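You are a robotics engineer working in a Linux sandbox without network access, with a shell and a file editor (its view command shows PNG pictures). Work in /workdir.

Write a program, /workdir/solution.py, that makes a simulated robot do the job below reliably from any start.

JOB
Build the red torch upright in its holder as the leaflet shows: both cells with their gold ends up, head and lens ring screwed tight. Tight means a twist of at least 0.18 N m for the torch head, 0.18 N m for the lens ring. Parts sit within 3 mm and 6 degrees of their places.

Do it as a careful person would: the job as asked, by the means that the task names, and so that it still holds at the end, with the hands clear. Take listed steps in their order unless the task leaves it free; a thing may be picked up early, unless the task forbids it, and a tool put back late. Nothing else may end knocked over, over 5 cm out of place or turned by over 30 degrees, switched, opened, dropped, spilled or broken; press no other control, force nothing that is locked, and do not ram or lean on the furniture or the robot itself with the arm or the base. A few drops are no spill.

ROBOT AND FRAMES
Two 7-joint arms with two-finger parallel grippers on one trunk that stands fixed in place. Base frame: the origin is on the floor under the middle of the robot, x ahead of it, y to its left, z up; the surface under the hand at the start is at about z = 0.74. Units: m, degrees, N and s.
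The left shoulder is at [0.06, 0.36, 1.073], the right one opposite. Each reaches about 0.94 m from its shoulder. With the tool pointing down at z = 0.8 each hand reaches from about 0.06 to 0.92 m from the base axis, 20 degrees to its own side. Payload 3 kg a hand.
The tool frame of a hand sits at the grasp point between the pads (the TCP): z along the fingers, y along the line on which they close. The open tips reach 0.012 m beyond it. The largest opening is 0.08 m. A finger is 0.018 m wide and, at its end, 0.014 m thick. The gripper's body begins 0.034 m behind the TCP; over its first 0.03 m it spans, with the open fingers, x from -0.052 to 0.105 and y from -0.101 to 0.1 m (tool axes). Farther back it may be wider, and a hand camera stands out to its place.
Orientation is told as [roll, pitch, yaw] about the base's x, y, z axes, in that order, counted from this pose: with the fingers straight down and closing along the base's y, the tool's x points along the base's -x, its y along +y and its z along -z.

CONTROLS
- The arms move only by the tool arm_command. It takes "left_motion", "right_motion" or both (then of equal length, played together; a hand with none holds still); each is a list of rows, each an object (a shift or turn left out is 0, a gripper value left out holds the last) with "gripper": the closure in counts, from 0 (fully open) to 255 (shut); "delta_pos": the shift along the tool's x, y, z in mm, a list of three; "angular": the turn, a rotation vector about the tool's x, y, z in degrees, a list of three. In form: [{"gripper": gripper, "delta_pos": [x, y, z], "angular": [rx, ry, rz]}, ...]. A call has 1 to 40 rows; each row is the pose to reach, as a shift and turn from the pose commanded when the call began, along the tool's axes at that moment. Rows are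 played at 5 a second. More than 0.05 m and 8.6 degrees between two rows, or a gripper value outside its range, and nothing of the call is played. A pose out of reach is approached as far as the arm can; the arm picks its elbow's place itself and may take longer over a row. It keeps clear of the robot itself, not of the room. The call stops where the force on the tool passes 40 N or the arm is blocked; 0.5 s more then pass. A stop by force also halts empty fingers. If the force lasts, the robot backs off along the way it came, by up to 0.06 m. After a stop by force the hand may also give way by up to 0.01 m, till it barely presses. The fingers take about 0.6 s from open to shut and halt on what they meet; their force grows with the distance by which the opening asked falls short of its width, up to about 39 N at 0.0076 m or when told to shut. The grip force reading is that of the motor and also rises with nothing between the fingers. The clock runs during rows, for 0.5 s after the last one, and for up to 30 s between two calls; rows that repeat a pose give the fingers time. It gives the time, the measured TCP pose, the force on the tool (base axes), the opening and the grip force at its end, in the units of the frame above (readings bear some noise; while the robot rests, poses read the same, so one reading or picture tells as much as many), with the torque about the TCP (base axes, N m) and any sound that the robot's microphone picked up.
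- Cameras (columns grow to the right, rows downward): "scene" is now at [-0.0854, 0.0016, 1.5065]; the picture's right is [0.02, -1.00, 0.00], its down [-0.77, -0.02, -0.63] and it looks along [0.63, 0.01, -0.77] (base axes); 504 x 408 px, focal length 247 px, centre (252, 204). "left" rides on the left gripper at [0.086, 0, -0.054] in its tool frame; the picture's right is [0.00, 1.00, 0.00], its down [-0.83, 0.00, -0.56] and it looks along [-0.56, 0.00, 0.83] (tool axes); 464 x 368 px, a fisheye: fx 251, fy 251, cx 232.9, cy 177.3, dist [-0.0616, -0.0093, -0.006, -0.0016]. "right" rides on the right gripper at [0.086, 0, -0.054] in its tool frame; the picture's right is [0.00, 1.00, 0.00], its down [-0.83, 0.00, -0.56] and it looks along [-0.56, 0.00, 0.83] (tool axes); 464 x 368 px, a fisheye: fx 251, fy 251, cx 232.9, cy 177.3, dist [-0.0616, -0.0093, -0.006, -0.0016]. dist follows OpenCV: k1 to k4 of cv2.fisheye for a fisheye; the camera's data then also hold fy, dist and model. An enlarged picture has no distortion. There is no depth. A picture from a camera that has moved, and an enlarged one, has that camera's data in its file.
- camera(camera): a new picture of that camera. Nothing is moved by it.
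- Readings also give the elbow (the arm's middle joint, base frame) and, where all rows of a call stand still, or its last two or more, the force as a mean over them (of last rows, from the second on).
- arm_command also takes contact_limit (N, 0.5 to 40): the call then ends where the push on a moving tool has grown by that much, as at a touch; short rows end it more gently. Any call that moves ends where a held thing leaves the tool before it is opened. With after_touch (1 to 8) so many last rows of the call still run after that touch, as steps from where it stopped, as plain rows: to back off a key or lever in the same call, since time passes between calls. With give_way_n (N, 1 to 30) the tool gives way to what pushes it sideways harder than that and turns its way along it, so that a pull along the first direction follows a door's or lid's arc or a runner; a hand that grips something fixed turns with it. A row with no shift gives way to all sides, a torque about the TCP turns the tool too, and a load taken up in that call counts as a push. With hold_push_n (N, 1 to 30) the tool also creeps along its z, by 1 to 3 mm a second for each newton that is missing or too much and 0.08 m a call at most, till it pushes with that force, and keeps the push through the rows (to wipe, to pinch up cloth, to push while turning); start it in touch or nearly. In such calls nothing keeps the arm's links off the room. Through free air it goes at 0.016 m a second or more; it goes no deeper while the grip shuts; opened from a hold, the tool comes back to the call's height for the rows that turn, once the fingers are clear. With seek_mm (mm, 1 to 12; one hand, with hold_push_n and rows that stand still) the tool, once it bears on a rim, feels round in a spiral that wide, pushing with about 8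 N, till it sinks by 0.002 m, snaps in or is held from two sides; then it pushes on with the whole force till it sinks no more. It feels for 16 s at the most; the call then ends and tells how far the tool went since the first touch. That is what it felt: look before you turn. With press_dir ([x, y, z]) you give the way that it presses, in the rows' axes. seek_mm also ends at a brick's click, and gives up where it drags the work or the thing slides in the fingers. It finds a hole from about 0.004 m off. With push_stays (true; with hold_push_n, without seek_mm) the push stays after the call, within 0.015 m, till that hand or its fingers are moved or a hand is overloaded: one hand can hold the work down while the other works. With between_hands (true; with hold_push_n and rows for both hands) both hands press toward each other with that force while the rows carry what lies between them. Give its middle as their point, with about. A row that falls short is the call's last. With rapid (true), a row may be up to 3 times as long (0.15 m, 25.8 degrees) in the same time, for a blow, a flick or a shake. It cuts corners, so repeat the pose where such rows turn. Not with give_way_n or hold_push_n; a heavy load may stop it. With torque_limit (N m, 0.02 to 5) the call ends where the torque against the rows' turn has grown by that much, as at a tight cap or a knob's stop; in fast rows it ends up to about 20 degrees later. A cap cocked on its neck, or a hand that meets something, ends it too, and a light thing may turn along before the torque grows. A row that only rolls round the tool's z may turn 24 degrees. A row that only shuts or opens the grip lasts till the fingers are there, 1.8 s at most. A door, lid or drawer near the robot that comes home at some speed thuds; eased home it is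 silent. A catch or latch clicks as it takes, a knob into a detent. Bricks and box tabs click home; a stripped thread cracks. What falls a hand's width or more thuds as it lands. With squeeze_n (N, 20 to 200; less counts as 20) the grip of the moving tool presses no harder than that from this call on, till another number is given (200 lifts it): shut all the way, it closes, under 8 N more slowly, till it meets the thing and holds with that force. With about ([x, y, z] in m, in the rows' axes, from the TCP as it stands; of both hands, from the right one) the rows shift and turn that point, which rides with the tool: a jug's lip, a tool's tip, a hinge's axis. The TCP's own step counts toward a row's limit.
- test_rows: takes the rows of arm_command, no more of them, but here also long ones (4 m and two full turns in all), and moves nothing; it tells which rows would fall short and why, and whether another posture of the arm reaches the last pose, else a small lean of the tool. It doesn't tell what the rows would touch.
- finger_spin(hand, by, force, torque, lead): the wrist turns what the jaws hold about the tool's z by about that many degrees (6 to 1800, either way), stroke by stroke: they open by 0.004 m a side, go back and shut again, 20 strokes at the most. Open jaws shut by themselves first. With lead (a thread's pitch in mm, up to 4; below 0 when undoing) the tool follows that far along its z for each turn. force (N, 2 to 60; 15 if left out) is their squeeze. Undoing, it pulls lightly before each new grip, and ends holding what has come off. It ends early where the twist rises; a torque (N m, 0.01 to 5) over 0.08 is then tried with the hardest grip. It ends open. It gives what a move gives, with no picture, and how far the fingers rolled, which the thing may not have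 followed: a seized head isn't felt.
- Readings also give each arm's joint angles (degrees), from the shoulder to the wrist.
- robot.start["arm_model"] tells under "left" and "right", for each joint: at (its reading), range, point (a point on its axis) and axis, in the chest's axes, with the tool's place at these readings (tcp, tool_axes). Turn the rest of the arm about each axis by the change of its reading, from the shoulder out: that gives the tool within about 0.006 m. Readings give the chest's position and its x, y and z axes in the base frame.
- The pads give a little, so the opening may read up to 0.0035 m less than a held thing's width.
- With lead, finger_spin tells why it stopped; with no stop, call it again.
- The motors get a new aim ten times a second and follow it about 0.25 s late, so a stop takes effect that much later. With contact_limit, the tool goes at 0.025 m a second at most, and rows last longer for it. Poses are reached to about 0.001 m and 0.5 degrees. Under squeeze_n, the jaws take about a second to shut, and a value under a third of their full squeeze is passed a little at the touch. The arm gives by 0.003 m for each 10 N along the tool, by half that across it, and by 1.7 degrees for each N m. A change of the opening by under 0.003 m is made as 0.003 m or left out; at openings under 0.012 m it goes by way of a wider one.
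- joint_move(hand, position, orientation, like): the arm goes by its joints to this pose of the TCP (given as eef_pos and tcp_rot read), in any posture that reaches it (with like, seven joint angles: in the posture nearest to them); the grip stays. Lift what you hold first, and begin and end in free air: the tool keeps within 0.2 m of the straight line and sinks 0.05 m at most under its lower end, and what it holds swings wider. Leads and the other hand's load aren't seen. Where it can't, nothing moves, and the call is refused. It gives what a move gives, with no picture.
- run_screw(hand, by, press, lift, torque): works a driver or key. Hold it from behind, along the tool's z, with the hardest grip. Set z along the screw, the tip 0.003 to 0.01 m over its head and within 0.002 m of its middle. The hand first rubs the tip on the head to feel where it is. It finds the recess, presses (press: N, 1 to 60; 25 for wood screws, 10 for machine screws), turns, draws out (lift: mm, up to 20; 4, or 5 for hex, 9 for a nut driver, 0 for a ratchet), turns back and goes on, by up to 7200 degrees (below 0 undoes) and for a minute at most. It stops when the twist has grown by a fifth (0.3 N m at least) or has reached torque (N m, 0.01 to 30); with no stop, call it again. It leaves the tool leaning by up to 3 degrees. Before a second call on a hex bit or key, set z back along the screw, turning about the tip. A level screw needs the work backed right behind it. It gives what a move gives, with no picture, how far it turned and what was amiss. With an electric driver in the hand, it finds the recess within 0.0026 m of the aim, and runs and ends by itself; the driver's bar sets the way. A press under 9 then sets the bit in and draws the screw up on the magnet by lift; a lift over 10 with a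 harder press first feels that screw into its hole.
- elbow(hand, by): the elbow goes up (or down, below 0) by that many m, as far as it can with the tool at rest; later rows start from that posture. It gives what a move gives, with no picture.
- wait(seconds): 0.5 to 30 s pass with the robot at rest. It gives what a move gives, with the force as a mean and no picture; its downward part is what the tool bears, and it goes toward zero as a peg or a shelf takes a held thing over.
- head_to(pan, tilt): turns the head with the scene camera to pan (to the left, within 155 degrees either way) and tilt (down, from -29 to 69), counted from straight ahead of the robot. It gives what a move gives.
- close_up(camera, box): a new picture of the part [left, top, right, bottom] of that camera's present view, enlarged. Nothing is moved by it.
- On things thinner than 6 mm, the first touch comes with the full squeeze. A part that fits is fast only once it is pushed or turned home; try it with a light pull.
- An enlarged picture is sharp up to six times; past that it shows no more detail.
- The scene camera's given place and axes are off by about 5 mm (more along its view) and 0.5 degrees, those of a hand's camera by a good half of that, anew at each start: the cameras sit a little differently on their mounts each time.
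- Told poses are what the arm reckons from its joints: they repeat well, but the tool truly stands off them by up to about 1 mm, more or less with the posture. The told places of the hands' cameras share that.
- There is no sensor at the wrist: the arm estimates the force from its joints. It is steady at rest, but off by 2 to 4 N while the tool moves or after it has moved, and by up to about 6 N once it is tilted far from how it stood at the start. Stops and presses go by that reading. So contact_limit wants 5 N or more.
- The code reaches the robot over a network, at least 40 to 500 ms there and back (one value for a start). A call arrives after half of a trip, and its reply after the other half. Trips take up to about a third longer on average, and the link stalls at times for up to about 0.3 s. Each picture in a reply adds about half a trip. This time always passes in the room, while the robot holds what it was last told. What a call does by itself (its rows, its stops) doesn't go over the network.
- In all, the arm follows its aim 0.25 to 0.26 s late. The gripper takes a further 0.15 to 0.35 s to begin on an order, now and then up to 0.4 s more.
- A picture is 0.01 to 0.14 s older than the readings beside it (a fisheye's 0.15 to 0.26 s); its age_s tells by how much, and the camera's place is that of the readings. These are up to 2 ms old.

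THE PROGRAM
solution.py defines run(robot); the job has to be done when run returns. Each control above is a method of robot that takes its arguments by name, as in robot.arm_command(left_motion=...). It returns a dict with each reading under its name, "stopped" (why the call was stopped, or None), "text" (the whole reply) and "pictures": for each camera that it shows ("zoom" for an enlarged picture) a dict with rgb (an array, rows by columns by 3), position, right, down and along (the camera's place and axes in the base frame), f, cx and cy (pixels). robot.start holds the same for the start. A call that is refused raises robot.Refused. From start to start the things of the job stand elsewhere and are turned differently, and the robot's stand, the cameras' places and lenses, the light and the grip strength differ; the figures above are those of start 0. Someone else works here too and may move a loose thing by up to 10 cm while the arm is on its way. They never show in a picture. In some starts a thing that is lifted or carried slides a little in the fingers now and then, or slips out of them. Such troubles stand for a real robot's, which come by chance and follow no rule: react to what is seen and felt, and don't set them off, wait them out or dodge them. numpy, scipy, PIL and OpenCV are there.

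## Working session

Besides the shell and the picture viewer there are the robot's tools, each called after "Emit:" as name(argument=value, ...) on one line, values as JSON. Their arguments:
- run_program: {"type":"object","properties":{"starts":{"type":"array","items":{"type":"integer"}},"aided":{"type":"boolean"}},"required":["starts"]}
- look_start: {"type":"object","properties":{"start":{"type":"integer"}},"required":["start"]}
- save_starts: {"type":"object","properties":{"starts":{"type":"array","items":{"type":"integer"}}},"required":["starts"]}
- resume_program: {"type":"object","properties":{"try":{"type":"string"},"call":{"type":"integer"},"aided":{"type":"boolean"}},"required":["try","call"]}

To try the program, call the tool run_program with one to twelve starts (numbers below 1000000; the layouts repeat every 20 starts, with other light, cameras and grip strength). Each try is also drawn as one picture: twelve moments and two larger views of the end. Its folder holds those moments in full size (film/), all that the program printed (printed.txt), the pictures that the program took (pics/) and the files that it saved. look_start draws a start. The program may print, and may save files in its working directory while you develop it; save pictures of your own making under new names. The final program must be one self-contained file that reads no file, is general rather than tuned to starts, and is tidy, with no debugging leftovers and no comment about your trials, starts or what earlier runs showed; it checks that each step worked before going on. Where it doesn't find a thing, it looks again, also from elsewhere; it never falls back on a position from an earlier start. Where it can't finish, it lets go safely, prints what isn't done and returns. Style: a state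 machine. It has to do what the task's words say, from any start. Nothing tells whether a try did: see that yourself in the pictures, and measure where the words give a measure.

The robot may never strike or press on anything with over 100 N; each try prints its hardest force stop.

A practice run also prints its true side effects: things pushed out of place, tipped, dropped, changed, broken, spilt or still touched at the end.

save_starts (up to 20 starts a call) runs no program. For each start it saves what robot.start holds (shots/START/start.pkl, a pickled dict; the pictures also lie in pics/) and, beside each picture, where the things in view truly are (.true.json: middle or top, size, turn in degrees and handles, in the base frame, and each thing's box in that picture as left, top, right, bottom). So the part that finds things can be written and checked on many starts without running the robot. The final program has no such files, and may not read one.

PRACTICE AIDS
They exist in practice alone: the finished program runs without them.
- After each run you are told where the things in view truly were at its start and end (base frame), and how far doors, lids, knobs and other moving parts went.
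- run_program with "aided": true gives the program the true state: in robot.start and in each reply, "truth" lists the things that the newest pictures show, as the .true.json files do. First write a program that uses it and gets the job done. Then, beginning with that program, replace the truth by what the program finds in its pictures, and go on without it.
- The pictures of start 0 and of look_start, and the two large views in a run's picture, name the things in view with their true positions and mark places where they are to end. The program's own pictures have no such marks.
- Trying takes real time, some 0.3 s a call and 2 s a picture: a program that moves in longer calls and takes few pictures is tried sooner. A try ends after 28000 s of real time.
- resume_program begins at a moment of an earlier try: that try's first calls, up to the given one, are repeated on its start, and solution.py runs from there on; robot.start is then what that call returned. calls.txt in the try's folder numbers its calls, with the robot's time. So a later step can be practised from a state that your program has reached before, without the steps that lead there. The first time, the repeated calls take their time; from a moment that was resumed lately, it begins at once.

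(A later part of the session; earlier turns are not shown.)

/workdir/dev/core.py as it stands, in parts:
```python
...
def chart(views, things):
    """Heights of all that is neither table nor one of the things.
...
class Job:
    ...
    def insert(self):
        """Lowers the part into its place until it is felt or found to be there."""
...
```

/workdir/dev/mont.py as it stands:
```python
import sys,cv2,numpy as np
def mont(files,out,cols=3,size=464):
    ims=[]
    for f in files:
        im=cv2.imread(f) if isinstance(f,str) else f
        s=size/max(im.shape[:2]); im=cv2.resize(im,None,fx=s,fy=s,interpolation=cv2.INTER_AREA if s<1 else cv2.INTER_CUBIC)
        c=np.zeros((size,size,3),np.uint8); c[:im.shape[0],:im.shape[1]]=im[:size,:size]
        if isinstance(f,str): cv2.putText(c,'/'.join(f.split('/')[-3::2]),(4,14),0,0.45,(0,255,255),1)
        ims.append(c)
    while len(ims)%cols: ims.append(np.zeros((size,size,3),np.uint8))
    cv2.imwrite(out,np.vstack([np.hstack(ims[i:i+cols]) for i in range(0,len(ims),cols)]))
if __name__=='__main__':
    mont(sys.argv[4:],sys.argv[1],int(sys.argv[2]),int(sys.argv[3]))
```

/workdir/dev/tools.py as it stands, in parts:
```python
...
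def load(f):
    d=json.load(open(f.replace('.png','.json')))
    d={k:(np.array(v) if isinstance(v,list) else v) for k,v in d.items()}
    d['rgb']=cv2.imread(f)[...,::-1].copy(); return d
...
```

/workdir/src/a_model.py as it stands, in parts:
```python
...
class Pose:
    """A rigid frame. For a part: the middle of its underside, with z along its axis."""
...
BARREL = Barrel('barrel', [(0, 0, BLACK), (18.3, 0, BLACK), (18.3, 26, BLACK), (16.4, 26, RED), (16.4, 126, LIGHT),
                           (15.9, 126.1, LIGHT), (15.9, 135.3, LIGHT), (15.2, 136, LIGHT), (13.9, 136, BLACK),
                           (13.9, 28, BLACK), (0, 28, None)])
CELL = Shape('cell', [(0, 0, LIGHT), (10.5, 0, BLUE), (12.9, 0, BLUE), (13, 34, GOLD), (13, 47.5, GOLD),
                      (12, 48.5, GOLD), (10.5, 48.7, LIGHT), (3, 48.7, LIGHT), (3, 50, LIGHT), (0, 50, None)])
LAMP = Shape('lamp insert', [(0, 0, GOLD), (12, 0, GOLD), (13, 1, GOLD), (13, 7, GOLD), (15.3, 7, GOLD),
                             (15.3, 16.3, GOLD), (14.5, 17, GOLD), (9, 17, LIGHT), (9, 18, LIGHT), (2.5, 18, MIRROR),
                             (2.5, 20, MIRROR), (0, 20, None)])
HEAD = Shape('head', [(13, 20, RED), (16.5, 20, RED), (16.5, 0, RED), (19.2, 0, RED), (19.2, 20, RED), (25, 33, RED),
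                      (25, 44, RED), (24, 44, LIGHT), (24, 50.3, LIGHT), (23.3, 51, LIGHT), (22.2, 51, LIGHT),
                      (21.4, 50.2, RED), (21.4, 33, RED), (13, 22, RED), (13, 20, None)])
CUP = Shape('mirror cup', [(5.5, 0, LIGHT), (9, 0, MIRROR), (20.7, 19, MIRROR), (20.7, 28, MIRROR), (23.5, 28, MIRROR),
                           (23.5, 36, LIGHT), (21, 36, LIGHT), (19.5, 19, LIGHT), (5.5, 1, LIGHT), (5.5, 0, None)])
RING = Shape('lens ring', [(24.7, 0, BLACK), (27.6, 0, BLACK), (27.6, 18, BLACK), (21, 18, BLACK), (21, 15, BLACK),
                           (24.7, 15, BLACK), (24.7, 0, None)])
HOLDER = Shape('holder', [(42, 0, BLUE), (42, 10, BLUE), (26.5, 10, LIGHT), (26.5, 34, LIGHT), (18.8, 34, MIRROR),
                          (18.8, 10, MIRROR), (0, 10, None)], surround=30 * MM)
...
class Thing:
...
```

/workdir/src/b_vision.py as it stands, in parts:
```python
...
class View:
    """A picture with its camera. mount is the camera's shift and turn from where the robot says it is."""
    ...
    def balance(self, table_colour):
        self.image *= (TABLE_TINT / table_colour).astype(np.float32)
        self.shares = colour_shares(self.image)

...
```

```bash
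cd /workdir && cat src/e_job.py; cat dev/x_log.py; cat dev/dv.py; cat dev/build.py
```

```text
# ---------------------------------------------------------------------------------------------
# The job
# ---------------------------------------------------------------------------------------------

WORK_AREA = GRID[25:190, 50:310].reshape(-1, 3)
TRIES_PER_STEP = 10
SQUEEZE = 30
TOUCH = 7
LOST = 'left the tool'


class State(Enum):
    SURVEY = auto()
    CALIBRATE = auto()
    SEARCH = auto()
    PLAN = auto()
    APPROACH = auto()
    GRASP = auto()
    CARRY = auto()
    INSERT = auto()
    SCREW = auto()
    CHECK = auto()
    FINISH = auto()
    GIVE_UP = auto()
    END = auto()


def patch(around, reach, spacing):
    """Spots on the table round a point."""
    steps = np.arange(-round(reach / spacing), round(reach / spacing) + 1) * spacing
    return np.array([[around[0] + x, around[1] + y, TABLE_Z] for x in steps for y in steps])


def fit_on_table(view, shape, pose):
    """Fits a part that stands on the table; gives its pose and the share of its edges that were found."""
    sigma = np.array([5 * MM, 5 * MM, 0.01 * MM, 1e-4, 1e-4, 0.2 if shape is BARREL else 1e-4])
    starts = [pose * Pose(np.zeros(3), about_z(a)) for a in (range(0, 60, 12) if shape is BARREL else [0])]
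    return max((fit_pose(view, shape.edges, start, start, sigma) for start in starts), key=lambda fit: fit[1])


def fit_in_hand(view, shape, held):
    """Fits a part between the pads, where it can slide in their plane; gives its pose in the tool's frame."""
    sigma = np.array([4 * MM, 0.7 * MM, 4 * MM, 0.005, 0.1, 0.01])
    pose, share = fit_pose(view, shape.edges, view.tool * held, view.tool, sigma)
    return view.tool.inverse() * pose, share


class Job:
    """The state machine. Each state is the method of its name and gives the next state."""

    def __init__(self, robot):
        self.robot = robot
        self.arms = [Arm(robot, 'left'), Arm(robot, 'right')]
        self.views = []             # wide views from the survey
        self.holder = None
        self.chart = None
        self.loose = []             # the parts that are known to be on the table
        self.index = 0              # the step in hand
        self.tries = 0
        self.lean = np.zeros(3)     # the top of the torch, off the holder's axis
        self.part = None
        self.goal = None            # where the hand is to take the part
        self.held = None            # the part in the tool's frame
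        self.first_fit = None       # the same as the camera saw it right after the grasp
        self.trouble = ''

    def run(self):
        state = State.SURVEY
        while state is not State.END:
            try:
                state = getattr(self, state.name.lower())()
            except self.robot.Refused as refusal:
                self.trouble = f'the robot refused a call: {refusal}'
                state = State.END if state is State.GIVE_UP else State.GIVE_UP

    # -- What is known ------------------------------------------------------------------------

    @property
    def step(self):
        return STEPS[self.index]

    @property
    def opening(self):
        return self.step.width + 0.013

    def torch_axis(self, arm, height):
        """The point of the torch's axis at a height above the table, in that arm's reckoning."""
        return arm.holder.along(height) + self.lean

    def built(self):
        holder = self.arm.holder or self.holder
        return [Thing(HOLDER, holder)] + [Thing(step.shape, Pose(holder.along(step.home) + self.lean))
                                          for step in STEPS[:self.index]]

    def room(self, without=None):
        return Room(self.chart, self.built() + [thing for thing in self.loose if thing is not without])

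    def missing(self, present):
        """The shapes that are still to be built in and are not among the things present."""
        shapes = [step.shape for step in STEPS[self.index:]]
        for thing in present:
            shapes.remove(thing.shape)
        return shapes

    def take_stock(self, views, spots):
        """Brings the list of loose parts up to date from wide views; gives those that the views show."""
        seen, unseen = [], []
        for thing in self.loose:
            rest = (thing.middle[2] - TABLE_Z, thing.pose.axis)
            found = search(views, thing.shape, patch(thing.middle, 6 * MM, 2 * MM), [rest])
            (seen if found and found[0][0] > 0.33 else unseen).append(thing)
        finds = [(fit, Thing(shape, pose)) for shape in set(self.missing(seen))
                 for fit, pose in search(views, shape, spots, [(shape.height / 2, UP)])]
        for fit, thing in sorted(finds, key=lambda find: -find[0]):
            if self.chart is not None and self.chart[grid_index(thing.middle)] > 0:
                continue
            old = [other for other in unseen if other.shape is thing.shape]
            others = self.built()[:1] + seen + [other for other in unseen if other not in old]
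            if fit > (0.5 if old else 0.4) and thing.shape in self.missing(seen) \
                    and not any(thing.overlaps(other) for other in others):
                if thing.shape not in self.missing(seen + unseen):
                    unseen.remove(min(old, key=lambda other: np.linalg.norm(other.middle - thing.middle)))
                seen.append(thing)
        self.loose = seen + unseen
        return seen

    # -- Moving about -------------------------------------------------------------------------

    def travel(self, goal, gap=None, load=None):
        """Takes the working hand up, across and down to the goal, as low as leaves it well clear."""
        arm, room = self.arm, self.room()
        start = arm.stance
        width = max(arm.gap, gap or 0)

        def clearance(z):
            return min(room.around(arm, stance, width, load)
                       for stance in start.at_height(z).toward(goal.at_height(z), 0.02, 6))

        lowest = max(start.at[2], goal.at[2])
        heights = np.arange(lowest, max(lowest, CEILING) + 0.01, 0.015)
        z = next((z for z in heights if clearance(z) > 0.015), heights[-1])
        corners = [start, start.at_height(z), goal.at_height(z), goal]
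        steps = (0.045, 0.045, 0.045) if load is None else (0.02, 0.035, 0.03)
        path = []
        for here, there, step in zip(corners, corners[1:], steps):
            path += here.toward(there, step) + [there] * (here is start and z > start.at[2])
        return arm.follow(path, gap)

    def use(self, arm):
        """Makes this the working arm, with the other one out of its way."""
        for other in self.arms:
            if other is not arm:
                self.park(other)
        self.arm = arm

    def park(self, arm):
        rest = Stance(np.array([0.42, 0.37 * arm.side, 1.10]))
        if np.linalg.norm(arm.stance.at - rest.at) > 0.03:
            self.arm = arm
            self.travel(rest)

    def within_reach(self, arm, stance):
        """The stance, drawn toward the shoulder as far as needed."""
        for _ in range(30):
            if arm.spare_reach(stance) < 0.01:
                stance = stance.shifted(0.01 * unit((arm.shoulder - stance.at) * [1, 1, 0]))
        return stance

    def placing(self, arm, held, height, yaw):
        """The stance that holds the part upright on the torch's axis with its underside at that height."""
        stance = Stance(np.zeros(3), yaw, np.degrees(np.arctan2(held.axis[0], -held.axis[2])))
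        return stance.shifted(self.torch_axis(arm, height) - stance.pose(held.at))

    def keyed_yaw(self, arm, held, yaw):
        """The yaw nearest to the given one at which the held part fits the holder."""
        if self.step.shape is not BARREL:
            return yaw
        flat = (self.placing(arm, held, 0, yaw).pose * held).axes[:, 0]
        return yaw + wrap(bearing(arm.holder.axes[:, 0]) - bearing(flat), 60)

    def best_placing(self, arm, held, room, from_yaw):
        """The cost and yaw of the best way to bring the held part to the torch; None if there is none."""
        step, options = self.step, []
        ahead = bearing(arm.holder.at - arm.shoulder)
        for yaw in {round(self.keyed_yaw(arm, held, ahead + arm.side * a), 3) for a in range(-180, 91, 15)}:
            low, high = (self.placing(arm, held, h, yaw) for h in (max(step.seat, step.mouth - 0.03), step.mouth + 0.02))
            spare = min(arm.spare_reach(low), arm.spare_reach(high))
            clearance = room.around(arm, low, self.opening) if spare > 0 else 0
            if clearance > 4 * MM:
                options.append((risk(clearance, spare) + abs(yaw - from_yaw) / 600 + abs(yaw - ahead) / 900, yaw))
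        return min(options, default=None)

    # -- States -------------------------------------------------------------------------------

    def survey(self):
        """Looks over the table with both hands and finds the holder."""
        self.views = [(arm, arm.view(self.robot.start['pictures'][arm.hand])) for arm in self.arms]
        for x, y, tilt in ((0.64, 0.20, 12), (0.50, 0.24, 0), (0.70, 0.26, 5)):
            paths = []
            for arm in self.arms:
                start = arm.stance
                raised = start.at_height(max(start.at[2], 1.06))
                paths.append(start.toward(raised)
                             + raised.toward(Stance(np.array([x, y * arm.side, 1.10]), -90 * arm.side, tilt)))
            count = max(map(len, paths))
            reply = self.robot.arm_command(**{f'{arm.hand}_motion': arm.rows((path + path[-1:] * count)[:count])
                                              for arm, path in zip(self.arms, paths)})
            for arm in self.arms:
                arm.reply = reply
                self.views.append((arm, arm.look()))
            views = [view for _, view in self.views]
            found = search(views, HOLDER, WORK_AREA, [(HOLDER.height / 2, UP)])
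            if found and found[0][0] > 0.45:
                self.holder = found[0][1]
                self.take_stock(views, WORK_AREA)
                if not self.missing(self.loose):
                    break
        if self.holder is None:
            self.trouble = 'the holder was not found'
            return State.GIVE_UP
        self.chart = chart(views, self.built() + self.loose)
        return State.CALIBRATE

    def calibrate(self):
        """Learns from views of the empty holder how each camera sits, and where the holder is for its arm."""
        barrels = [thing for thing in self.loose if thing.shape is BARREL] or self.built()
        for arm in sorted(self.arms, key=lambda arm: -np.linalg.norm(arm.shoulder - barrels[0].middle)):
            self.use(arm)
            room, views = self.room(), []
            ahead = bearing(self.holder.at - arm.shoulder)
            for z, yaw in ((1.04, -80), (0.94, -80), (0.94, 0), (0.94, 70), (1.0, 35), (0.96, -40), (0.96, -130)):
                stance = self.within_reach(arm, Stance(self.holder.along(z - TABLE_Z), ahead + arm.side * yaw))
                while room.around(arm, stance, FULL_GAP) < 0.02 and stance.at[2] < CEILING:
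                    stance = stance.shifted(0.01 * UP)
                self.travel(stance)
                views.append(arm.zoom(self.holder.along(0.02), 0.065))
                result = calibrate(views, self.holder) if len(views) > 3 else None
                if result and result[2] < 0.8:
                    arm.mount, arm.holder = result[:2]
                    break
            else:
                self.trouble = f'the {arm.hand} camera could not be matched to the holder'
                return State.GIVE_UP
        for arm, view in self.views:
            view.remount(arm.mount)
        views = [view for _, view in self.views]
        self.holder, self.chart, self.loose = self.arm.holder, None, []
        self.take_stock(views, WORK_AREA)
        self.chart = chart(views, self.built() + self.loose)
        return State.PLAN

    def search(self):
        """Looks for the part of this step again, from one place after another."""
        self.loose = [thing for thing in self.loose if thing is not self.part]
        last = self.part.middle if self.part else self.holder.at
        self.part = None
        places = [last, self.holder.at] + [np.array([x, y, 0]) for y in (0.25, -0.25) for x in (0.5, 0.72)]
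        for place in places:
            arm = self.arm if self.arm.side * place[1] > -0.12 else next(a for a in self.arms if a is not self.arm)
            self.use(arm)
            yaw = arm.stance.yaw
            self.travel(self.within_reach(arm, Stance(np.r_[place[:2], 1.05], yaw, 10)), FULL_GAP)
            self.take_stock([arm.look()], WORK_AREA)
            if self.step.shape not in self.missing(self.loose):
                return State.PLAN
        self.trouble = f'the {self.step.shape.name} was not found'
        return State.GIVE_UP

    def plan(self):
        """Chooses the part, the arm and the grasp that leave the most room at both ends of the way."""
        step, options = self.step, []
        self.tries += 1
        if self.tries > TRIES_PER_STEP:
            self.trouble = f'the {step.shape.name} could not be put in'
            return State.GIVE_UP
        parts = [thing for thing in self.loose if thing.shape is step.shape]
        if not parts:
            return State.SEARCH
        for part in parts:
            room = self.room(without=part)
            beside_torch = Room(self.chart, [thing for thing in self.loose if thing is not part])
            for arm in self.arms:
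                ahead = bearing(part.middle - arm.shoulder)
                for tilt in (0, -10, 10, -20, 20, -30, 30):
                    stances = [Stance(part.pose.along(step.grip), ahead + arm.side * a, tilt)
                               for a in range(-180, 91, 10)]
                    held = stances[0].pose.inverse() * part.pose
                    placing = self.best_placing(arm, held, beside_torch, bearing(arm.holder.at - arm.shoulder))
                    for stance in stances if placing else ():
                        spare = min(arm.spare_reach(stance), arm.spare_reach(self.hover(part, stance)))
                        clearance = room.around(arm, stance, self.opening) if spare > 0 else 0
                        if clearance > 0:
                            cost = risk(clearance, spare) + placing[0] + abs(stance.yaw - placing[1]) / 600 \
                                + (0.1 + abs(tilt) / 60) * (tilt != 0) * (2 if step.thread else 1) \
                                + 0.15 * (arm is not self.arm) + 0.3 * np.linalg.norm(part.middle - arm.shoulder)
                            options.append((cost, arm, part, stance))
        if not options:
            self.trouble = f'there is no room to take the {step.shape.name}'
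            return State.GIVE_UP
        _, arm, self.part, self.goal = min(options, key=lambda option: option[0])
        self.use(arm)
        return State.APPROACH

    def hover(self, part, stance):
        return stance.at_height(max(part.hull[:, 2].max() + 0.04, TABLE_Z + 0.08))

    def approach(self):
        """Goes above the part and measures where it is now."""
        arm, part = self.arm, self.part
        self.travel(self.hover(part, self.goal), self.opening)
        before = set(self.loose)
        nearby = WORK_AREA[np.linalg.norm(WORK_AREA - part.middle, axis=1) < 0.17]
        self.take_stock([arm.look()], nearby)
        if set(self.loose) != before:
            return State.PLAN
        view = arm.zoom(part.hull, 0.012)
        found = search([view], part.shape, patch(part.middle, 12 * MM, 1.5 * MM), [(part.shape.height / 2, UP)])
        if not found:
            return State.SEARCH
        pose, share = fit_on_table(view, part.shape, found[0][1])
        if share < 0.4:
            return State.SEARCH
        part.pose = pose
        self.goal = Stance(pose.along(self.step.grip), self.goal.yaw, self.goal.tilt)
        if self.room(without=part).around(arm, self.goal, self.opening) <= 0:
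            return State.PLAN
        return State.GRASP

    def grasp(self):
        """Goes down round the part, takes it and measures how it sits between the fingers."""
        arm, part = self.arm, self.part
        above = self.hover(part, self.goal)
        lined_up = above.shifted(-0.012 * UP)
        if not arm.follow(arm.stance.toward(lined_up, 0.005) + lined_up.toward(self.goal, 0.005), contact_limit=TOUCH):
            arm.grip(0, squeeze_n=SQUEEZE)
            if self.holds():
                view = arm.zoom(part.hull, 0.008)
                centred = view.tool.inverse() * part.pose
                centred.at[1] = 0
                sigma = np.array([2 * MM, 2 * MM, 0.01 * MM, 1e-4, 1e-4, 0.01])
                start = view.tool * centred
                pose, share = fit_pose(view, part.shape.edges, start, start, sigma)
                self.held = view.tool.inverse() * pose if share > 0.3 else centred
                self.first_fit = fit_in_hand(view, part.shape, self.held)
                self.loose.remove(part)
                return State.CARRY
            arm.grip(self.opening)
        arm.move(arm.stance.at_height(above.at[2]), 0.02)
        return State.SEARCH

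    def holds(self):
        return abs(self.arm.gap - self.step.width) < 3.5 * MM and LOST not in (self.arm.reply['stopped'] or '')

    def lost(self):
        self.part = Thing(self.step.shape, Pose(self.arm.tool.at))
        return State.SEARCH

    def carry(self):
        """Brings the part above the torch."""
        arm = self.arm
        placing = self.best_placing(arm, self.held, Room(self.chart, self.loose), arm.stance.yaw)
        if placing is None:
            self.trouble = f'the {self.step.shape.name} can not be brought to the holder'
            return State.GIVE_UP
        self.travel(self.placing(arm, self.held, self.step.mouth + 0.02, placing[1]),
                    load=self.held(self.step.shape.hull()))
        return State.INSERT if self.holds() else self.lost()

    def follow_slide(self):
        """Looks at the held part and allows for any slide since the grasp."""
        arm, shape = self.arm, self.step.shape
        view = arm.zoom((arm.tool * self.held)(shape.hull()), 0.008)
        before, usual = self.first_fit
        now, share = fit_in_hand(view, shape, before)
        if share > 0.6 * usual:
            self.held = now * before.inverse() * self.held
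            self.first_fit = now, usual

    def insert(self):
        """Lowers the part into its place until it is felt or found to be there."""
        arm, step = self.arm, self.step
        for attempt in range(4):
            self.follow_slide()
            yaw = self.keyed_yaw(arm, self.held, arm.stance.yaw)
            depth = step.seat
            if step.sunk:
                tips = self.placing(arm, self.held, 0, yaw).pose(finger_blocks(0)[0])[:, 2].min() - TABLE_Z
                depth = max(depth, step.mouth + 1.5 * MM - tips)
            entry = self.placing(arm, self.held, step.mouth + 6 * MM, yaw)
            end = self.placing(arm, self.held, depth - (0 if depth > step.seat else 3 * MM), yaw)
            arm.follow(arm.stance.toward(entry, 0.005) + entry.toward(end, 0.004), contact_limit=TOUCH)
            if not self.holds():
                return self.lost()
            if (arm.tool * self.held).at[2] - TABLE_Z < depth + 2 * MM:
                if step.thread:
                    return State.SCREW
                arm.grip(self.opening)
                return State.CHECK
            arm.move(self.placing(arm, self.held, step.mouth + 0.015, yaw), 0.01)
        self.trouble = f'the {step.shape.name} does not go in'
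        return State.GIVE_UP

    def screw(self):
        """Turns the seated part until it is tight."""
        arm, step = self.arm, self.step
        grip = step.seat + step.grip
        off_axis = np.linalg.norm((arm.tool.at - self.torch_axis(arm, 0))[:2])
        if abs(arm.stance.tilt) > 1.5 or off_axis > 1.2 * MM:
            arm.grip(self.opening)
            arm.move(arm.stance.shifted(0.04 * UP), 0.02)
            options = [Stance(self.torch_axis(a, grip), bearing(a.holder.at - a.shoulder)) for a in self.arms]
            stance, arm = max(zip(options, self.arms),
                              key=lambda o: min(o[1].spare_reach(o[0]), 0.02) + 0.005 * (o[1] is self.arm))
            self.use(arm)
            self.travel(stance.shifted(0.04 * UP), self.opening)
            arm.zoom(stance.at, 0.04)
            arm.move(stance, 0.005, contact_limit=TOUCH)
        for _ in range(3):
            arm.reply = self.robot.finger_spin(hand=arm.hand, by=1300, torque=TIGHT_TWIST, lead=PITCH_MM)
            if 'rose to the torque' in arm.reply['text']:
                break
        return State.CHECK

    def check(self):
        """Lifts the hand off and looks whether the part sits where it should."""
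        arm, step = self.arm, self.step
        top = max(step.mouth, step.home + step.shape.height)
        arm.move(arm.stance.at_height(TABLE_Z + top + 0.045), 0.02)
        expected = Pose(self.torch_axis(arm, step.home), arm.holder.axes)
        arm.zoom(self.torch_axis(arm, top - 0.005), 0.04)
        self.index, self.tries, self.part = self.index + 1, 0, None
        return State.PLAN if self.index < len(STEPS) else State.FINISH

    def finish(self):
        self.park(self.arm)
        print('The torch is built.')
        return State.END

    def give_up(self):
        print(f'Not done: {self.trouble}. Left to do: ' + ', '.join(step.shape.name for step in STEPS[self.index:]))
        return State.END


def risk(clearance, spare_reach):
    """A cost that grows steeply as the room round the hand or the reach of the arm runs out."""
    return 3 * np.exp(-clearance / (6 * MM)) + 0.6 * np.exp(-spare_reach / (15 * MM))


def run(robot):
    Job(robot).run()


import pickle,sys,traceback
np.set_printoptions(precision=4,suppress=True,linewidth=200)
LOG=[];CTX={'state':'','job':None,'truth':None}
TRUE={'barrel':'torch barrel','cell':'round cell','lamp insert':'lamp insert','head':'torch head','mirror cup':'mirror cup','lens ring':'lens ring'}
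def _say(*a): print(*a,flush=True)
class Spy:
    def __init__(s,r): s.r=r; s.start=r.start; s.Refused=r.Refused; s.t=r.start.get('time',0); s.n=0
    def __getattr__(s,name):
        f=getattr(s.r,name)
        def g(**kw):
            r=f(**kw); s.n+=1; s.t=r.get('time',s.t); CTX['truth']=r.get('truth')
            ex=[l for l in r['text'].split('\n') if not l.startswith(('left_','right_','chest','head pan','time:','left joints','right joints','stops so far'))]
            if name not in('camera','close_up','test_rows') and ex:
                t=' | '.join(ex).replace('the force on the tool changed by as much as was asked','TOUCH')
                h=CTX['job'].arm.hand
                _say(f"   [{s.n} {s.t:.0f}s {name}] {t[:260]} p{r[h+'_eef_pos']} F{r[h+'_ft_force']}")
            return r
        return g
def _hook():
    oldview=Arm.view
    def view(self,picture):
        v=oldview(self,picture); j=CTX['job']
        LOG.append(dict(hand=self.hand,pic=picture,reply={k:x for k,x in self.reply.items() if k not in('pictures','arm_model','truth','text')},
            truth=CTX['truth'],state=CTX['state'],index=j.index,mount=self.mount,colour=self.table_colour,n=j.robot.n,
            holder=self.holder and (self.holder.at,self.holder.axes),held=j.held and (j.held.at,j.held.axes),lean=j.lean,
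            part=j.part and (j.part.pose.at,j.part.pose.axes)))
        return v
    Arm.view=view
    for st in State:
        if st is State.END: continue
        def mk(st,old):
            def f(self):
                CTX['state']=st.name; nxt=old(self); a=self.arm; x=''
                if st is State.CALIBRATE: x=' '.join(f'{b.hand[0]} {b.mount[:3]*1e3} {b.holder and b.holder.at}' for b in self.arms)+f' missing {[s.name for s in self.missing(self.loose)]}'
                if st is State.PLAN and nxt is State.APPROACH: x=f'{self.step.shape.name} {a.hand} at {self.goal.at} yaw {self.goal.yaw:.0f} tilt {self.goal.tilt:.0f} clear {self.room(self.part).around(a,self.goal,self.opening)*1e3:.0f} spare {a.spare_reach(self.goal)*1e3:.0f}'
                if st in(State.GRASP,State.INSERT) and self.held is not None: x=f'gap {a.gap} held {self.held.at*1e3} ax {np.degrees(self.held.axis[:2]).round(1)} z {((a.tool*self.held).at[2]-TABLE_Z)*1e3:.1f} share {self.first_fit[1]:.2f}'
                if st is State.CHECK: x=CTX.pop('note','')
                if x or nxt in(State.SEARCH,State.GIVE_UP,State.PLAN): _say(f'{self.robot.n} {self.robot.t:.0f}s {st.name}->{nxt.name} {x}')
                if st is State.CHECK:
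                    pickle.dump(LOG,open('log.pkl','wb'))
                return nxt
            return f
        setattr(Job,st.name.lower(),mk(st,getattr(Job,st.name.lower())))
_hook()
def run(robot):
    j=Job(Spy(robot)); CTX['job']=j
    try: j.run()
    finally:
        pickle.dump(LOG,open('log.pkl','wb')); _say(('.'*99+'\n')*0,end='') if 0 else None
import sys; sys.path.insert(0,'/workdir/dev')
from core import *
import core,pickle,time,glob,json
from mont import mont
np.set_printoptions(precision=4,suppress=True,linewidth=200)
def show(v,edges=None,pose=None,reach=3,s=2,text=''):
    im=cv2.resize(np.clip(v.image*130,0,255).astype(np.uint8)[...,::-1],None,fx=s,fy=s,interpolation=cv2.INTER_CUBIC)
    im[cv2.resize(cv2.Canny(v.hidden*255,50,100),None,fx=s,fy=s,interpolation=cv2.INTER_NEAREST)>0]=(255,128,0)
    if edges is not None:
        q,n,ok=find_edges(v,edges,pose,reach)
        for p,qq,o in zip(v.project(pose(edges.points)),q,ok):
            cv2.circle(im,tuple(int(x) for x in np.clip((p+.5)*s*4,-1e5,1e5)),6,(0,255,0) if o else (255,0,255),-1,cv2.LINE_AA,2)
    cv2.putText(im,text,(6,26),0,0.9,(0,255,255),2)
    return im
import glob,sys
src=''.join(open(f).read() for f in sorted(glob.glob('/workdir/src/[a-z]_*.py')))
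open('/workdir/dev/core.py','w').write(src)
if len(sys.argv)>1:
    tail=''.join(open(f'/workdir/dev/{t}.py').read() for t in sys.argv[1:] if t!='final')
    open('/workdir/solution.py','w').write(src+tail)
```

```bash
cd /workdir && python3 dev/build.py x_log && python3 -c "import solution"
```

```text
(no output)
```

Emit:
run_program(starts=[0], aided=true)

```text
start 0: the program crashed; ended at 4 s after 3 calls; force stops 0; side effects: none; picture: runs/013_start0/film.png
truly, at the start (base frame, m): torch barrel middle [0.634, 0.269, 0.808], turned -122.0 degrees; round cell middle [0.476, -0.089, 0.765], turned -83.0 degrees; round cell middle [0.517, 0.31, 0.765], turned 32.0 degrees; lamp insert middle [0.56, 0.157, 0.75], turned 143.0 degrees; mirror cup middle [0.513, 0.041, 0.758], turned -2.0 degrees; torch head middle [0.569, -0.206, 0.765], turned -101.0 degrees; lens ring middle [0.563, -0.098, 0.749], turned -133.0 degrees; lantern globe middle [0.54, -0.325, 0.782], turned -90.0 degrees; leaflet middle [0.806, -0.037, 0.873], turned -99.0 degrees; diffuser middle [0.53, -0.43, 0.775], turned -90.0 degrees; lantern hood middle [0.69, -0.36, 0.763], turned -90.0 degrees
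truly, at the end (base frame, m): torch barrel middle [0.634, 0.269, 0.808], turned -122.0 degrees; round cell middle [0.476, -0.089, 0.765], turned -83.0 degrees; round cell middle [0.517, 0.31, 0.765], turned 32.0 degrees; lamp insert middle [0.56, 0.157, 0.75], turned 143.0 degrees; mirror cup middle [0.513, 0.041, 0.758], turned -2.0 degrees; torch head middle [0.569, -0.206, 0.765], turned -101.0 degrees; lens ring middle [0.563, -0.098, 0.749], turned -133.0 degrees; lantern globe middle [0.54, -0.325, 0.782], turned -90.0 degrees; leaflet middle [0.806, -0.037, 0.873], turned -99.0 degrees; lantern hood middle [0.69, -0.36, 0.763], turned -90.0 degrees; diffuser middle [0.53, -0.43, 0.775], turned -90.0 degrees
Traceback (most recent call last):
  File "solution.py", line 1286, in run
    try: j.run()
         ~~~~~^^
  File "solution.py", line 858, in run
    state = getattr(self, state.name.lower())()
  File "solution.py", line 1272, in f
    CTX['state']=st.name; nxt=old(self); a=self.arm; x=''
                              ~~~^^^^^^
  File "solution.py", line 1015, in calibrate
    self.use(arm)
    ~~~~~~~~^^^^^
  File "solution.py", line 940, in use
    self.park(other)
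    ~~~~~~~~~^^^^^^^
  File "solution.py", line 947, in park
    self.travel(rest)
    ~~~~~~~~~~~^^^^^^
  File "solution.py", line 933, in travel
    path += here.toward(there, step) + [there] * (here is start and z > start.at[2])
                                       ~~~~~~~~^~~~~~~~~~~~~~~~~~~~~~~~~~~~~~~~~~~~~
TypeError: can't multiply sequence by non-int of type 'numpy.bool'
```

```bash
cd /workdir && sed -i 's/\[there\] \* (here is start and z > start.at\[2\])/([there] if here is start and z > start.at[2] else [])/' src/e_job.py && python3 dev/build.py x_log
```

```text
(no output)
```

Emit:
run_program(starts=[0], aided=true)

```text
start 0: the program ran to its end; ended at 269 s after 91 calls; force stops 0; side effects: none; picture: runs/014_start0/film.png
truly, at the start (base frame, m): torch barrel middle [0.634, 0.269, 0.808], turned -122.0 degrees; round cell middle [0.476, -0.089, 0.765], turned -83.0 degrees; round cell middle [0.517, 0.31, 0.765], turned 32.0 degrees; lamp insert middle [0.56, 0.157, 0.75], turned 143.0 degrees; mirror cup middle [0.513, 0.041, 0.758], turned -2.0 degrees; torch head middle [0.569, -0.206, 0.765], turned -101.0 degrees; lens ring middle [0.563, -0.098, 0.749], turned -133.0 degrees; lantern globe middle [0.54, -0.325, 0.782], turned -90.0 degrees; leaflet middle [0.806, -0.037, 0.873], turned -99.0 degrees; diffuser middle [0.53, -0.43, 0.775], turned -90.0 degrees; lantern hood middle [0.69, -0.36, 0.763], turned -90.0 degrees
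truly, at the end (base frame, m): torch barrel middle [0.63, 0.03, 0.818], turned -150.0 degrees; lamp insert middle [0.63, 0.03, 0.889], turned 149.0 degrees; mirror cup middle [0.513, 0.041, 0.758], turned -2.0 degrees; torch head middle [0.63, 0.03, 0.901], turned -119.0 degrees; lens ring middle [0.563, -0.098, 0.749], turned -133.0 degrees; leaflet middle [0.806, -0.037, 0.873], turned -99.0 degrees; lantern globe middle [0.54, -0.325, 0.782], turned -90.0 degrees
62] yaw -9 tilt 0 clear 108 spare 204
23 72s APPROACH->PLAN 
23 72s PLAN->APPROACH barrel left at [0.632 0.268 0.862] yaw -9 tilt 0 clear 108 spare 204
29 80s GRASP->CARRY gap 0.0327 held [ -0.5408   0.5515 122.856 ] ax [-0.  -0.1] z 0.0 share 0.80
   [32 87s arm_command] stopped in row 12 (left hand): TOUCH; the commanded pose now lies on the row's line, as far along as the tool got p[0.6305, 0.0292, 0.8734] F[1.0, 0.7, -0.4]
33 88s INSERT->CHECK gap 0.0458 held [ -0.9052   0.5845 122.8164] ax [ 0.1 -0.1] z 10.6 share 0.80
35 90s CHECK->PLAN 
35 90s PLAN->APPROACH cell left at [0.516 0.312 0.783] yaw -26 tilt 0 clear 119 spare 315
37 93s APPROACH->PLAN 
37 93s PLAN->APPROACH cell left at [0.516 0.312 0.783] yaw -26 tilt 0 clear 68 spare 315
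43 101s GRASP->CARRY gap 0.0255 held [-0.2783 -0.137  43.2644] ax [ 0.3 -0.1] z 0.0 share 1.00
47 111s INSERT->CHECK gap 0.0384 held [-0.2199 -0.2182 43.2657] ax [ 0.2 -0. ] z 116.4 share 1.00
49 112s CHECK->PLAN 
49 112s PLAN->APPROACH cell left at [ 0.48  -0.088  0.783] yaw -27 tilt 0 clear 49 spare 162
51 115s APPROACH->PLAN 
51 115s PLAN->APPROACH cell left at [ 0.48  -0.088  0.783] yaw -27 tilt 0 clear 42 spare 162
57 123s GRASP->CARRY gap 0.0255 held [-0.3086 -0.2171 43.6995] ax [-0.1 -0. ] z 0.0 share 0.99
61 132s INSERT->CHECK gap 0.0384 held [-0.2622 -0.366  43.7095] ax [-0.2  0.2] z 115.5 share 0.99
63 133s CHECK->PLAN 
63 133s PLAN->APPROACH lamp insert left at [0.56  0.156 0.759] yaw -52 tilt 0 clear 32 spare 230
69 142s GRASP->CARRY gap 0.0295 held [-0.6795 -0.2822 19.0146] ax [0.1 0.3] z 0.0 share 0.95
73 150s INSERT->CHECK gap 0.0426 held [-0.7193 -0.3011 19.038 ] ax [0.1 0.3] z 140.4 share 0.95
75 151s CHECK->PLAN 
76 155s PLAN->APPROACH head right at [ 0.572 -0.208  0.781] yaw 37 tilt 0 clear 32 spare 241
78 158s APPROACH->PLAN 
78 158s PLAN->APPROACH head right at [ 0.572 -0.208  0.781] yaw 37 tilt 0 clear 32 spare 241
84 166s GRASP->CARRY gap 0.0494 held [-0.3389 -0.6414 40.8011] ax [-0.1 -0.3] z 0.0 share 0.78
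87 174s INSERT->SCREW gap 0.0492 held [-0.43   -0.4613 40.8765] ax [-0.1 -0.4] z 140.1 share 0.78
   [88 241s finger_spin] fingers rolled: 1020.0 | strokes: 7 p[0.6295, 0.0296, 0.9156] F[-1.4, 2.9, 0.5]
   [89 268s finger_spin] fingers rolled: 93.0 | strokes: 3 | stopped: the twist at the wrist rose to the torque asked for p[0.6313, 0.0308, 0.9161] F[-2.4, 0.4, 0.3]
91 269s CHECK->PLAN 
91 269s PLAN->GIVE_UP 
Not done: there is no room to take the mirror cup. Left to do: mirror cup, lens ring
```

```bash
cd /workdir && head -20 runs/014_start0/printed.txt; ls runs/014_start0 runs/014_start0/pics | head -80
```

```text
21 55s CALIBRATE->PLAN l [3.5036 1.972  1.8526] [0.6299 0.0298 0.74  ] r [ 1.0987 -1.5888  2.8178] [0.6316 0.0294 0.74  ] missing []
21 55s PLAN->APPROACH barrel left at [0.632 0.268 0.862] yaw -9 tilt 0 clear 108 spare 204
23 72s APPROACH->PLAN 
23 72s PLAN->APPROACH barrel left at [0.632 0.268 0.862] yaw -9 tilt 0 clear 108 spare 204
29 80s GRASP->CARRY gap 0.0327 held [ -0.5408   0.5515 122.856 ] ax [-0.  -0.1] z 0.0 share 0.80
   [32 87s arm_command] stopped in row 12 (left hand): TOUCH; the commanded pose now lies on the row's line, as far along as the tool got p[0.6305, 0.0292, 0.8734] F[1.0, 0.7, -0.4]
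33 88s INSERT->CHECK gap 0.0458 held [ -0.9052   0.5845 122.8164] ax [ 0.1 -0.1] z 10.6 share 0.80
35 90s CHECK->PLAN 
35 90s PLAN->APPROACH cell left at [0.516 0.312 0.783] yaw -26 tilt 0 clear 119 spare 315
37 93s APPROACH->PLAN 
37 93s PLAN->APPROACH cell left at [0.516 0.312 0.783] yaw -26 tilt 0 clear 68 spare 315
43 101s GRASP->CARRY gap 0.0255 held [-0.2783 -0.137  43.2644] ax [ 0.3 -0.1] z 0.0 share 1.00
47 111s INSERT->CHECK gap 0.0384 held [-0.2199 -0.2182 43.2657] ax [ 0.2 -0. ] z 116.4 share 1.00
49 112s CHECK->PLAN 
49 112s PLAN->APPROACH cell left at [ 0.48  -0.088  0.783] yaw -27 tilt 0 clear 49 spare 162
51 115s APPROACH->PLAN 
51 115s PLAN->APPROACH cell left at [ 0.48  -0.088  0.783] yaw -27 tilt 0 clear 42 spare 162
57 123s GRASP->CARRY gap 0.0255 held [-0.3086 -0.2171 43.6995] ax [-0.1 -0. ] z 0.0 share 0.99
61 132s INSERT->CHECK gap 0.0384 held [-0.2622 -0.366  43.7095] ax [-0.2  0.2] z 115.5 share 0.99
63 133s CHECK->PLAN 
runs/014_start0:
calls.txt
film
film.png
log.pkl
pics
printed.txt
solution.py

runs/014_start0/pics:
000_left.json
000_left.png
000_right.json
000_right.png
000_scene.json
000_scene.png
002_left.json
002_left.png
003_right.json
003_right.png
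007_zoom.json
007_zoom.png
009_zoom.json
009_zoom.png
012_zoom.json
012_zoom.png
015_zoom.json
015_zoom.png
019_zoom.json
019_zoom.png
022_zoom.json
022_zoom.png
024_zoom.json
024_zoom.png
027_zoom.json
027_zoom.png
030_left.json
030_left.png
032_left.json
032_left.png
033_zoom.json
033_zoom.png
037_zoom.json
037_zoom.png
040_zoom.json
040_zoom.png
045_zoom.json
045_zoom.png
047_left.json
047_left.png
050_left.json
050_left.png
051_zoom.json
051_zoom.png
055_zoom.json
055_zoom.png
057_zoom.json
057_zoom.png
063_zoom.json
063_zoom.png
065_left.json
065_left.png
067_left.json
067_left.png
068_zoom.json
068_zoom.png
072_zoom.json
072_zoom.png
075_zoom.json
075_zoom.png
079_zoom.json
079_zoom.png
082_left.json
082_left.png
083_zoom.json
083_zoom.png
086_zoom.json
086_zoom.png
089_zoom.json
089_zoom.png
```

View /workdir/runs/014_start0/film.png

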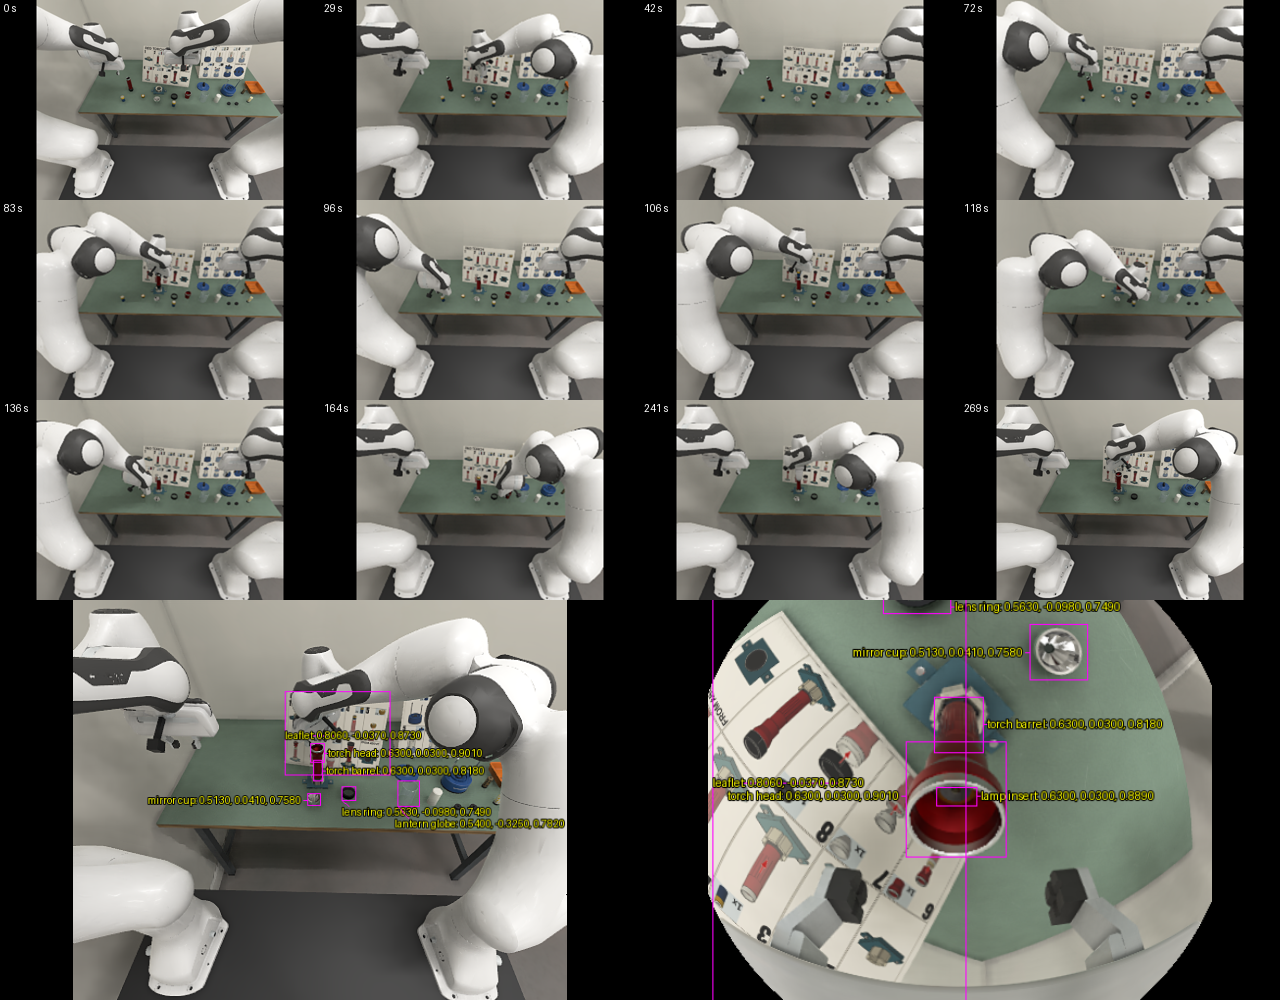

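```bash
cd /workdir && df -h . | tail -1; nproc; free -g | head -2; cat > /tmp/d1.py <<'E'
import sys; sys.path.insert(0,'/workdir/dev')
from dv import *
L=pickle.load(open('runs/014_start0/log.pkl','rb'))
for i,l in enumerate(L): print(i,l['hand'],l['state'],l['index'],l['n'],l['pic']['rgb'].shape, end=' | ')
M={'left':L[-20]['mount'],'right':L[-1]['mount']}
vs=[]
for l in L[:4]:
    v=View(l['pic'],M[l['hand']]); v.balance(l['colour']); vs.append(v)
things=[Thing(HOLDER,Pose(np.array([.63,.03,.74])))]+[Thing(s,Pose(np.array([x,y,.74]))) for s,x,y in((BARREL,.634,.269),(CELL,.476,-.089),(CELL,.517,.31),(LAMP,.56,.157),(CUP,.513,.041),(HEAD,.569,-.206),(RING,.563,-.098))]
h=chart(vs,things)
im=cv2.applyColorMap((np.clip(h,0,.3)/.3*255).astype(np.uint8),cv2.COLORMAP_JET)[::-1,::-1]
cv2.imwrite('view/a.png',cv2.resize(im,None,fx=3,fy=3,interpolation=0))
E
python3 /tmp/d1.py
```

```text
/dev/vda        252G  1.7G   80G   3% /
2
               total        used        free      shared  buff/cache   available
Mem:               3           0           3           0           0           3
0 left SURVEY 0 0 (368, 464, 3) | 1 right SURVEY 0 0 (368, 464, 3) | 2 left SURVEY 0 2 (368, 464, 3) | 3 right SURVEY 0 3 (368, 464, 3) | 4 right CALIBRATE 0 6 (464, 464, 3) | 5 right CALIBRATE 0 8 (464, 464, 3) | 6 right CALIBRATE 0 10 (464, 464, 3) | 7 right CALIBRATE 0 12 (464, 464, 3) | 8 left CALIBRATE 0 15 (464, 464, 3) | 9 left CALIBRATE 0 17 (464, 464, 3) | 10 left CALIBRATE 0 19 (464, 464, 3) | 11 left CALIBRATE 0 21 (464, 464, 3) | 12 left APPROACH 0 23 (368, 464, 3) | 13 left APPROACH 0 25 (368, 464, 3) | 14 left APPROACH 0 26 (464, 464, 3) | 15 left GRASP 0 29 (464, 464, 3) | 16 left INSERT 0 31 (464, 464, 3) | 17 left CHECK 0 35 (464, 464, 3) | 18 left APPROACH 1 37 (368, 464,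 3) | 19 left APPROACH 1 39 (368, 464, 3) | 20 left APPROACH 1 40 (464, 464, 3) | 21 left GRASP 1 43 (464, 464, 3) | 22 left INSERT 1 45 (464, 464, 3) | 23 left CHECK 1 49 (464, 464, 3) | 24 left APPROACH 2 51 (368, 464, 3) | 25 left APPROACH 2 53 (368, 464, 3) | 26 left APPROACH 2 54 (464, 464, 3) | 27 left GRASP 2 57 (464, 464, 3) | 28 left INSERT 2 59 (464, 464, 3) | 29 left CHECK 2 63 (464, 464, 3) | 30 left APPROACH 3 65 (368, 464, 3) | 31 left APPROACH 3 66 (464, 464, 3) | 32 left GRASP 3 69 (464, 464, 3) | 33 left INSERT 3 71 (464, 464, 3) | 34 left CHECK 3 75 (464, 464, 3) | 35 right APPROACH 4 78 (368, 464, 3) | 36 right APPROACH 4 80 (368, 464, 3) | 37 right APPROACH 4 81 (464, 464, 3) | 38 right GRASP 4 84 (464, 464, 3) | 39 right INSERT 4 86 (464, 464, 3) | 40 right CHECK 4 91 (464, 464, 3) | 
```

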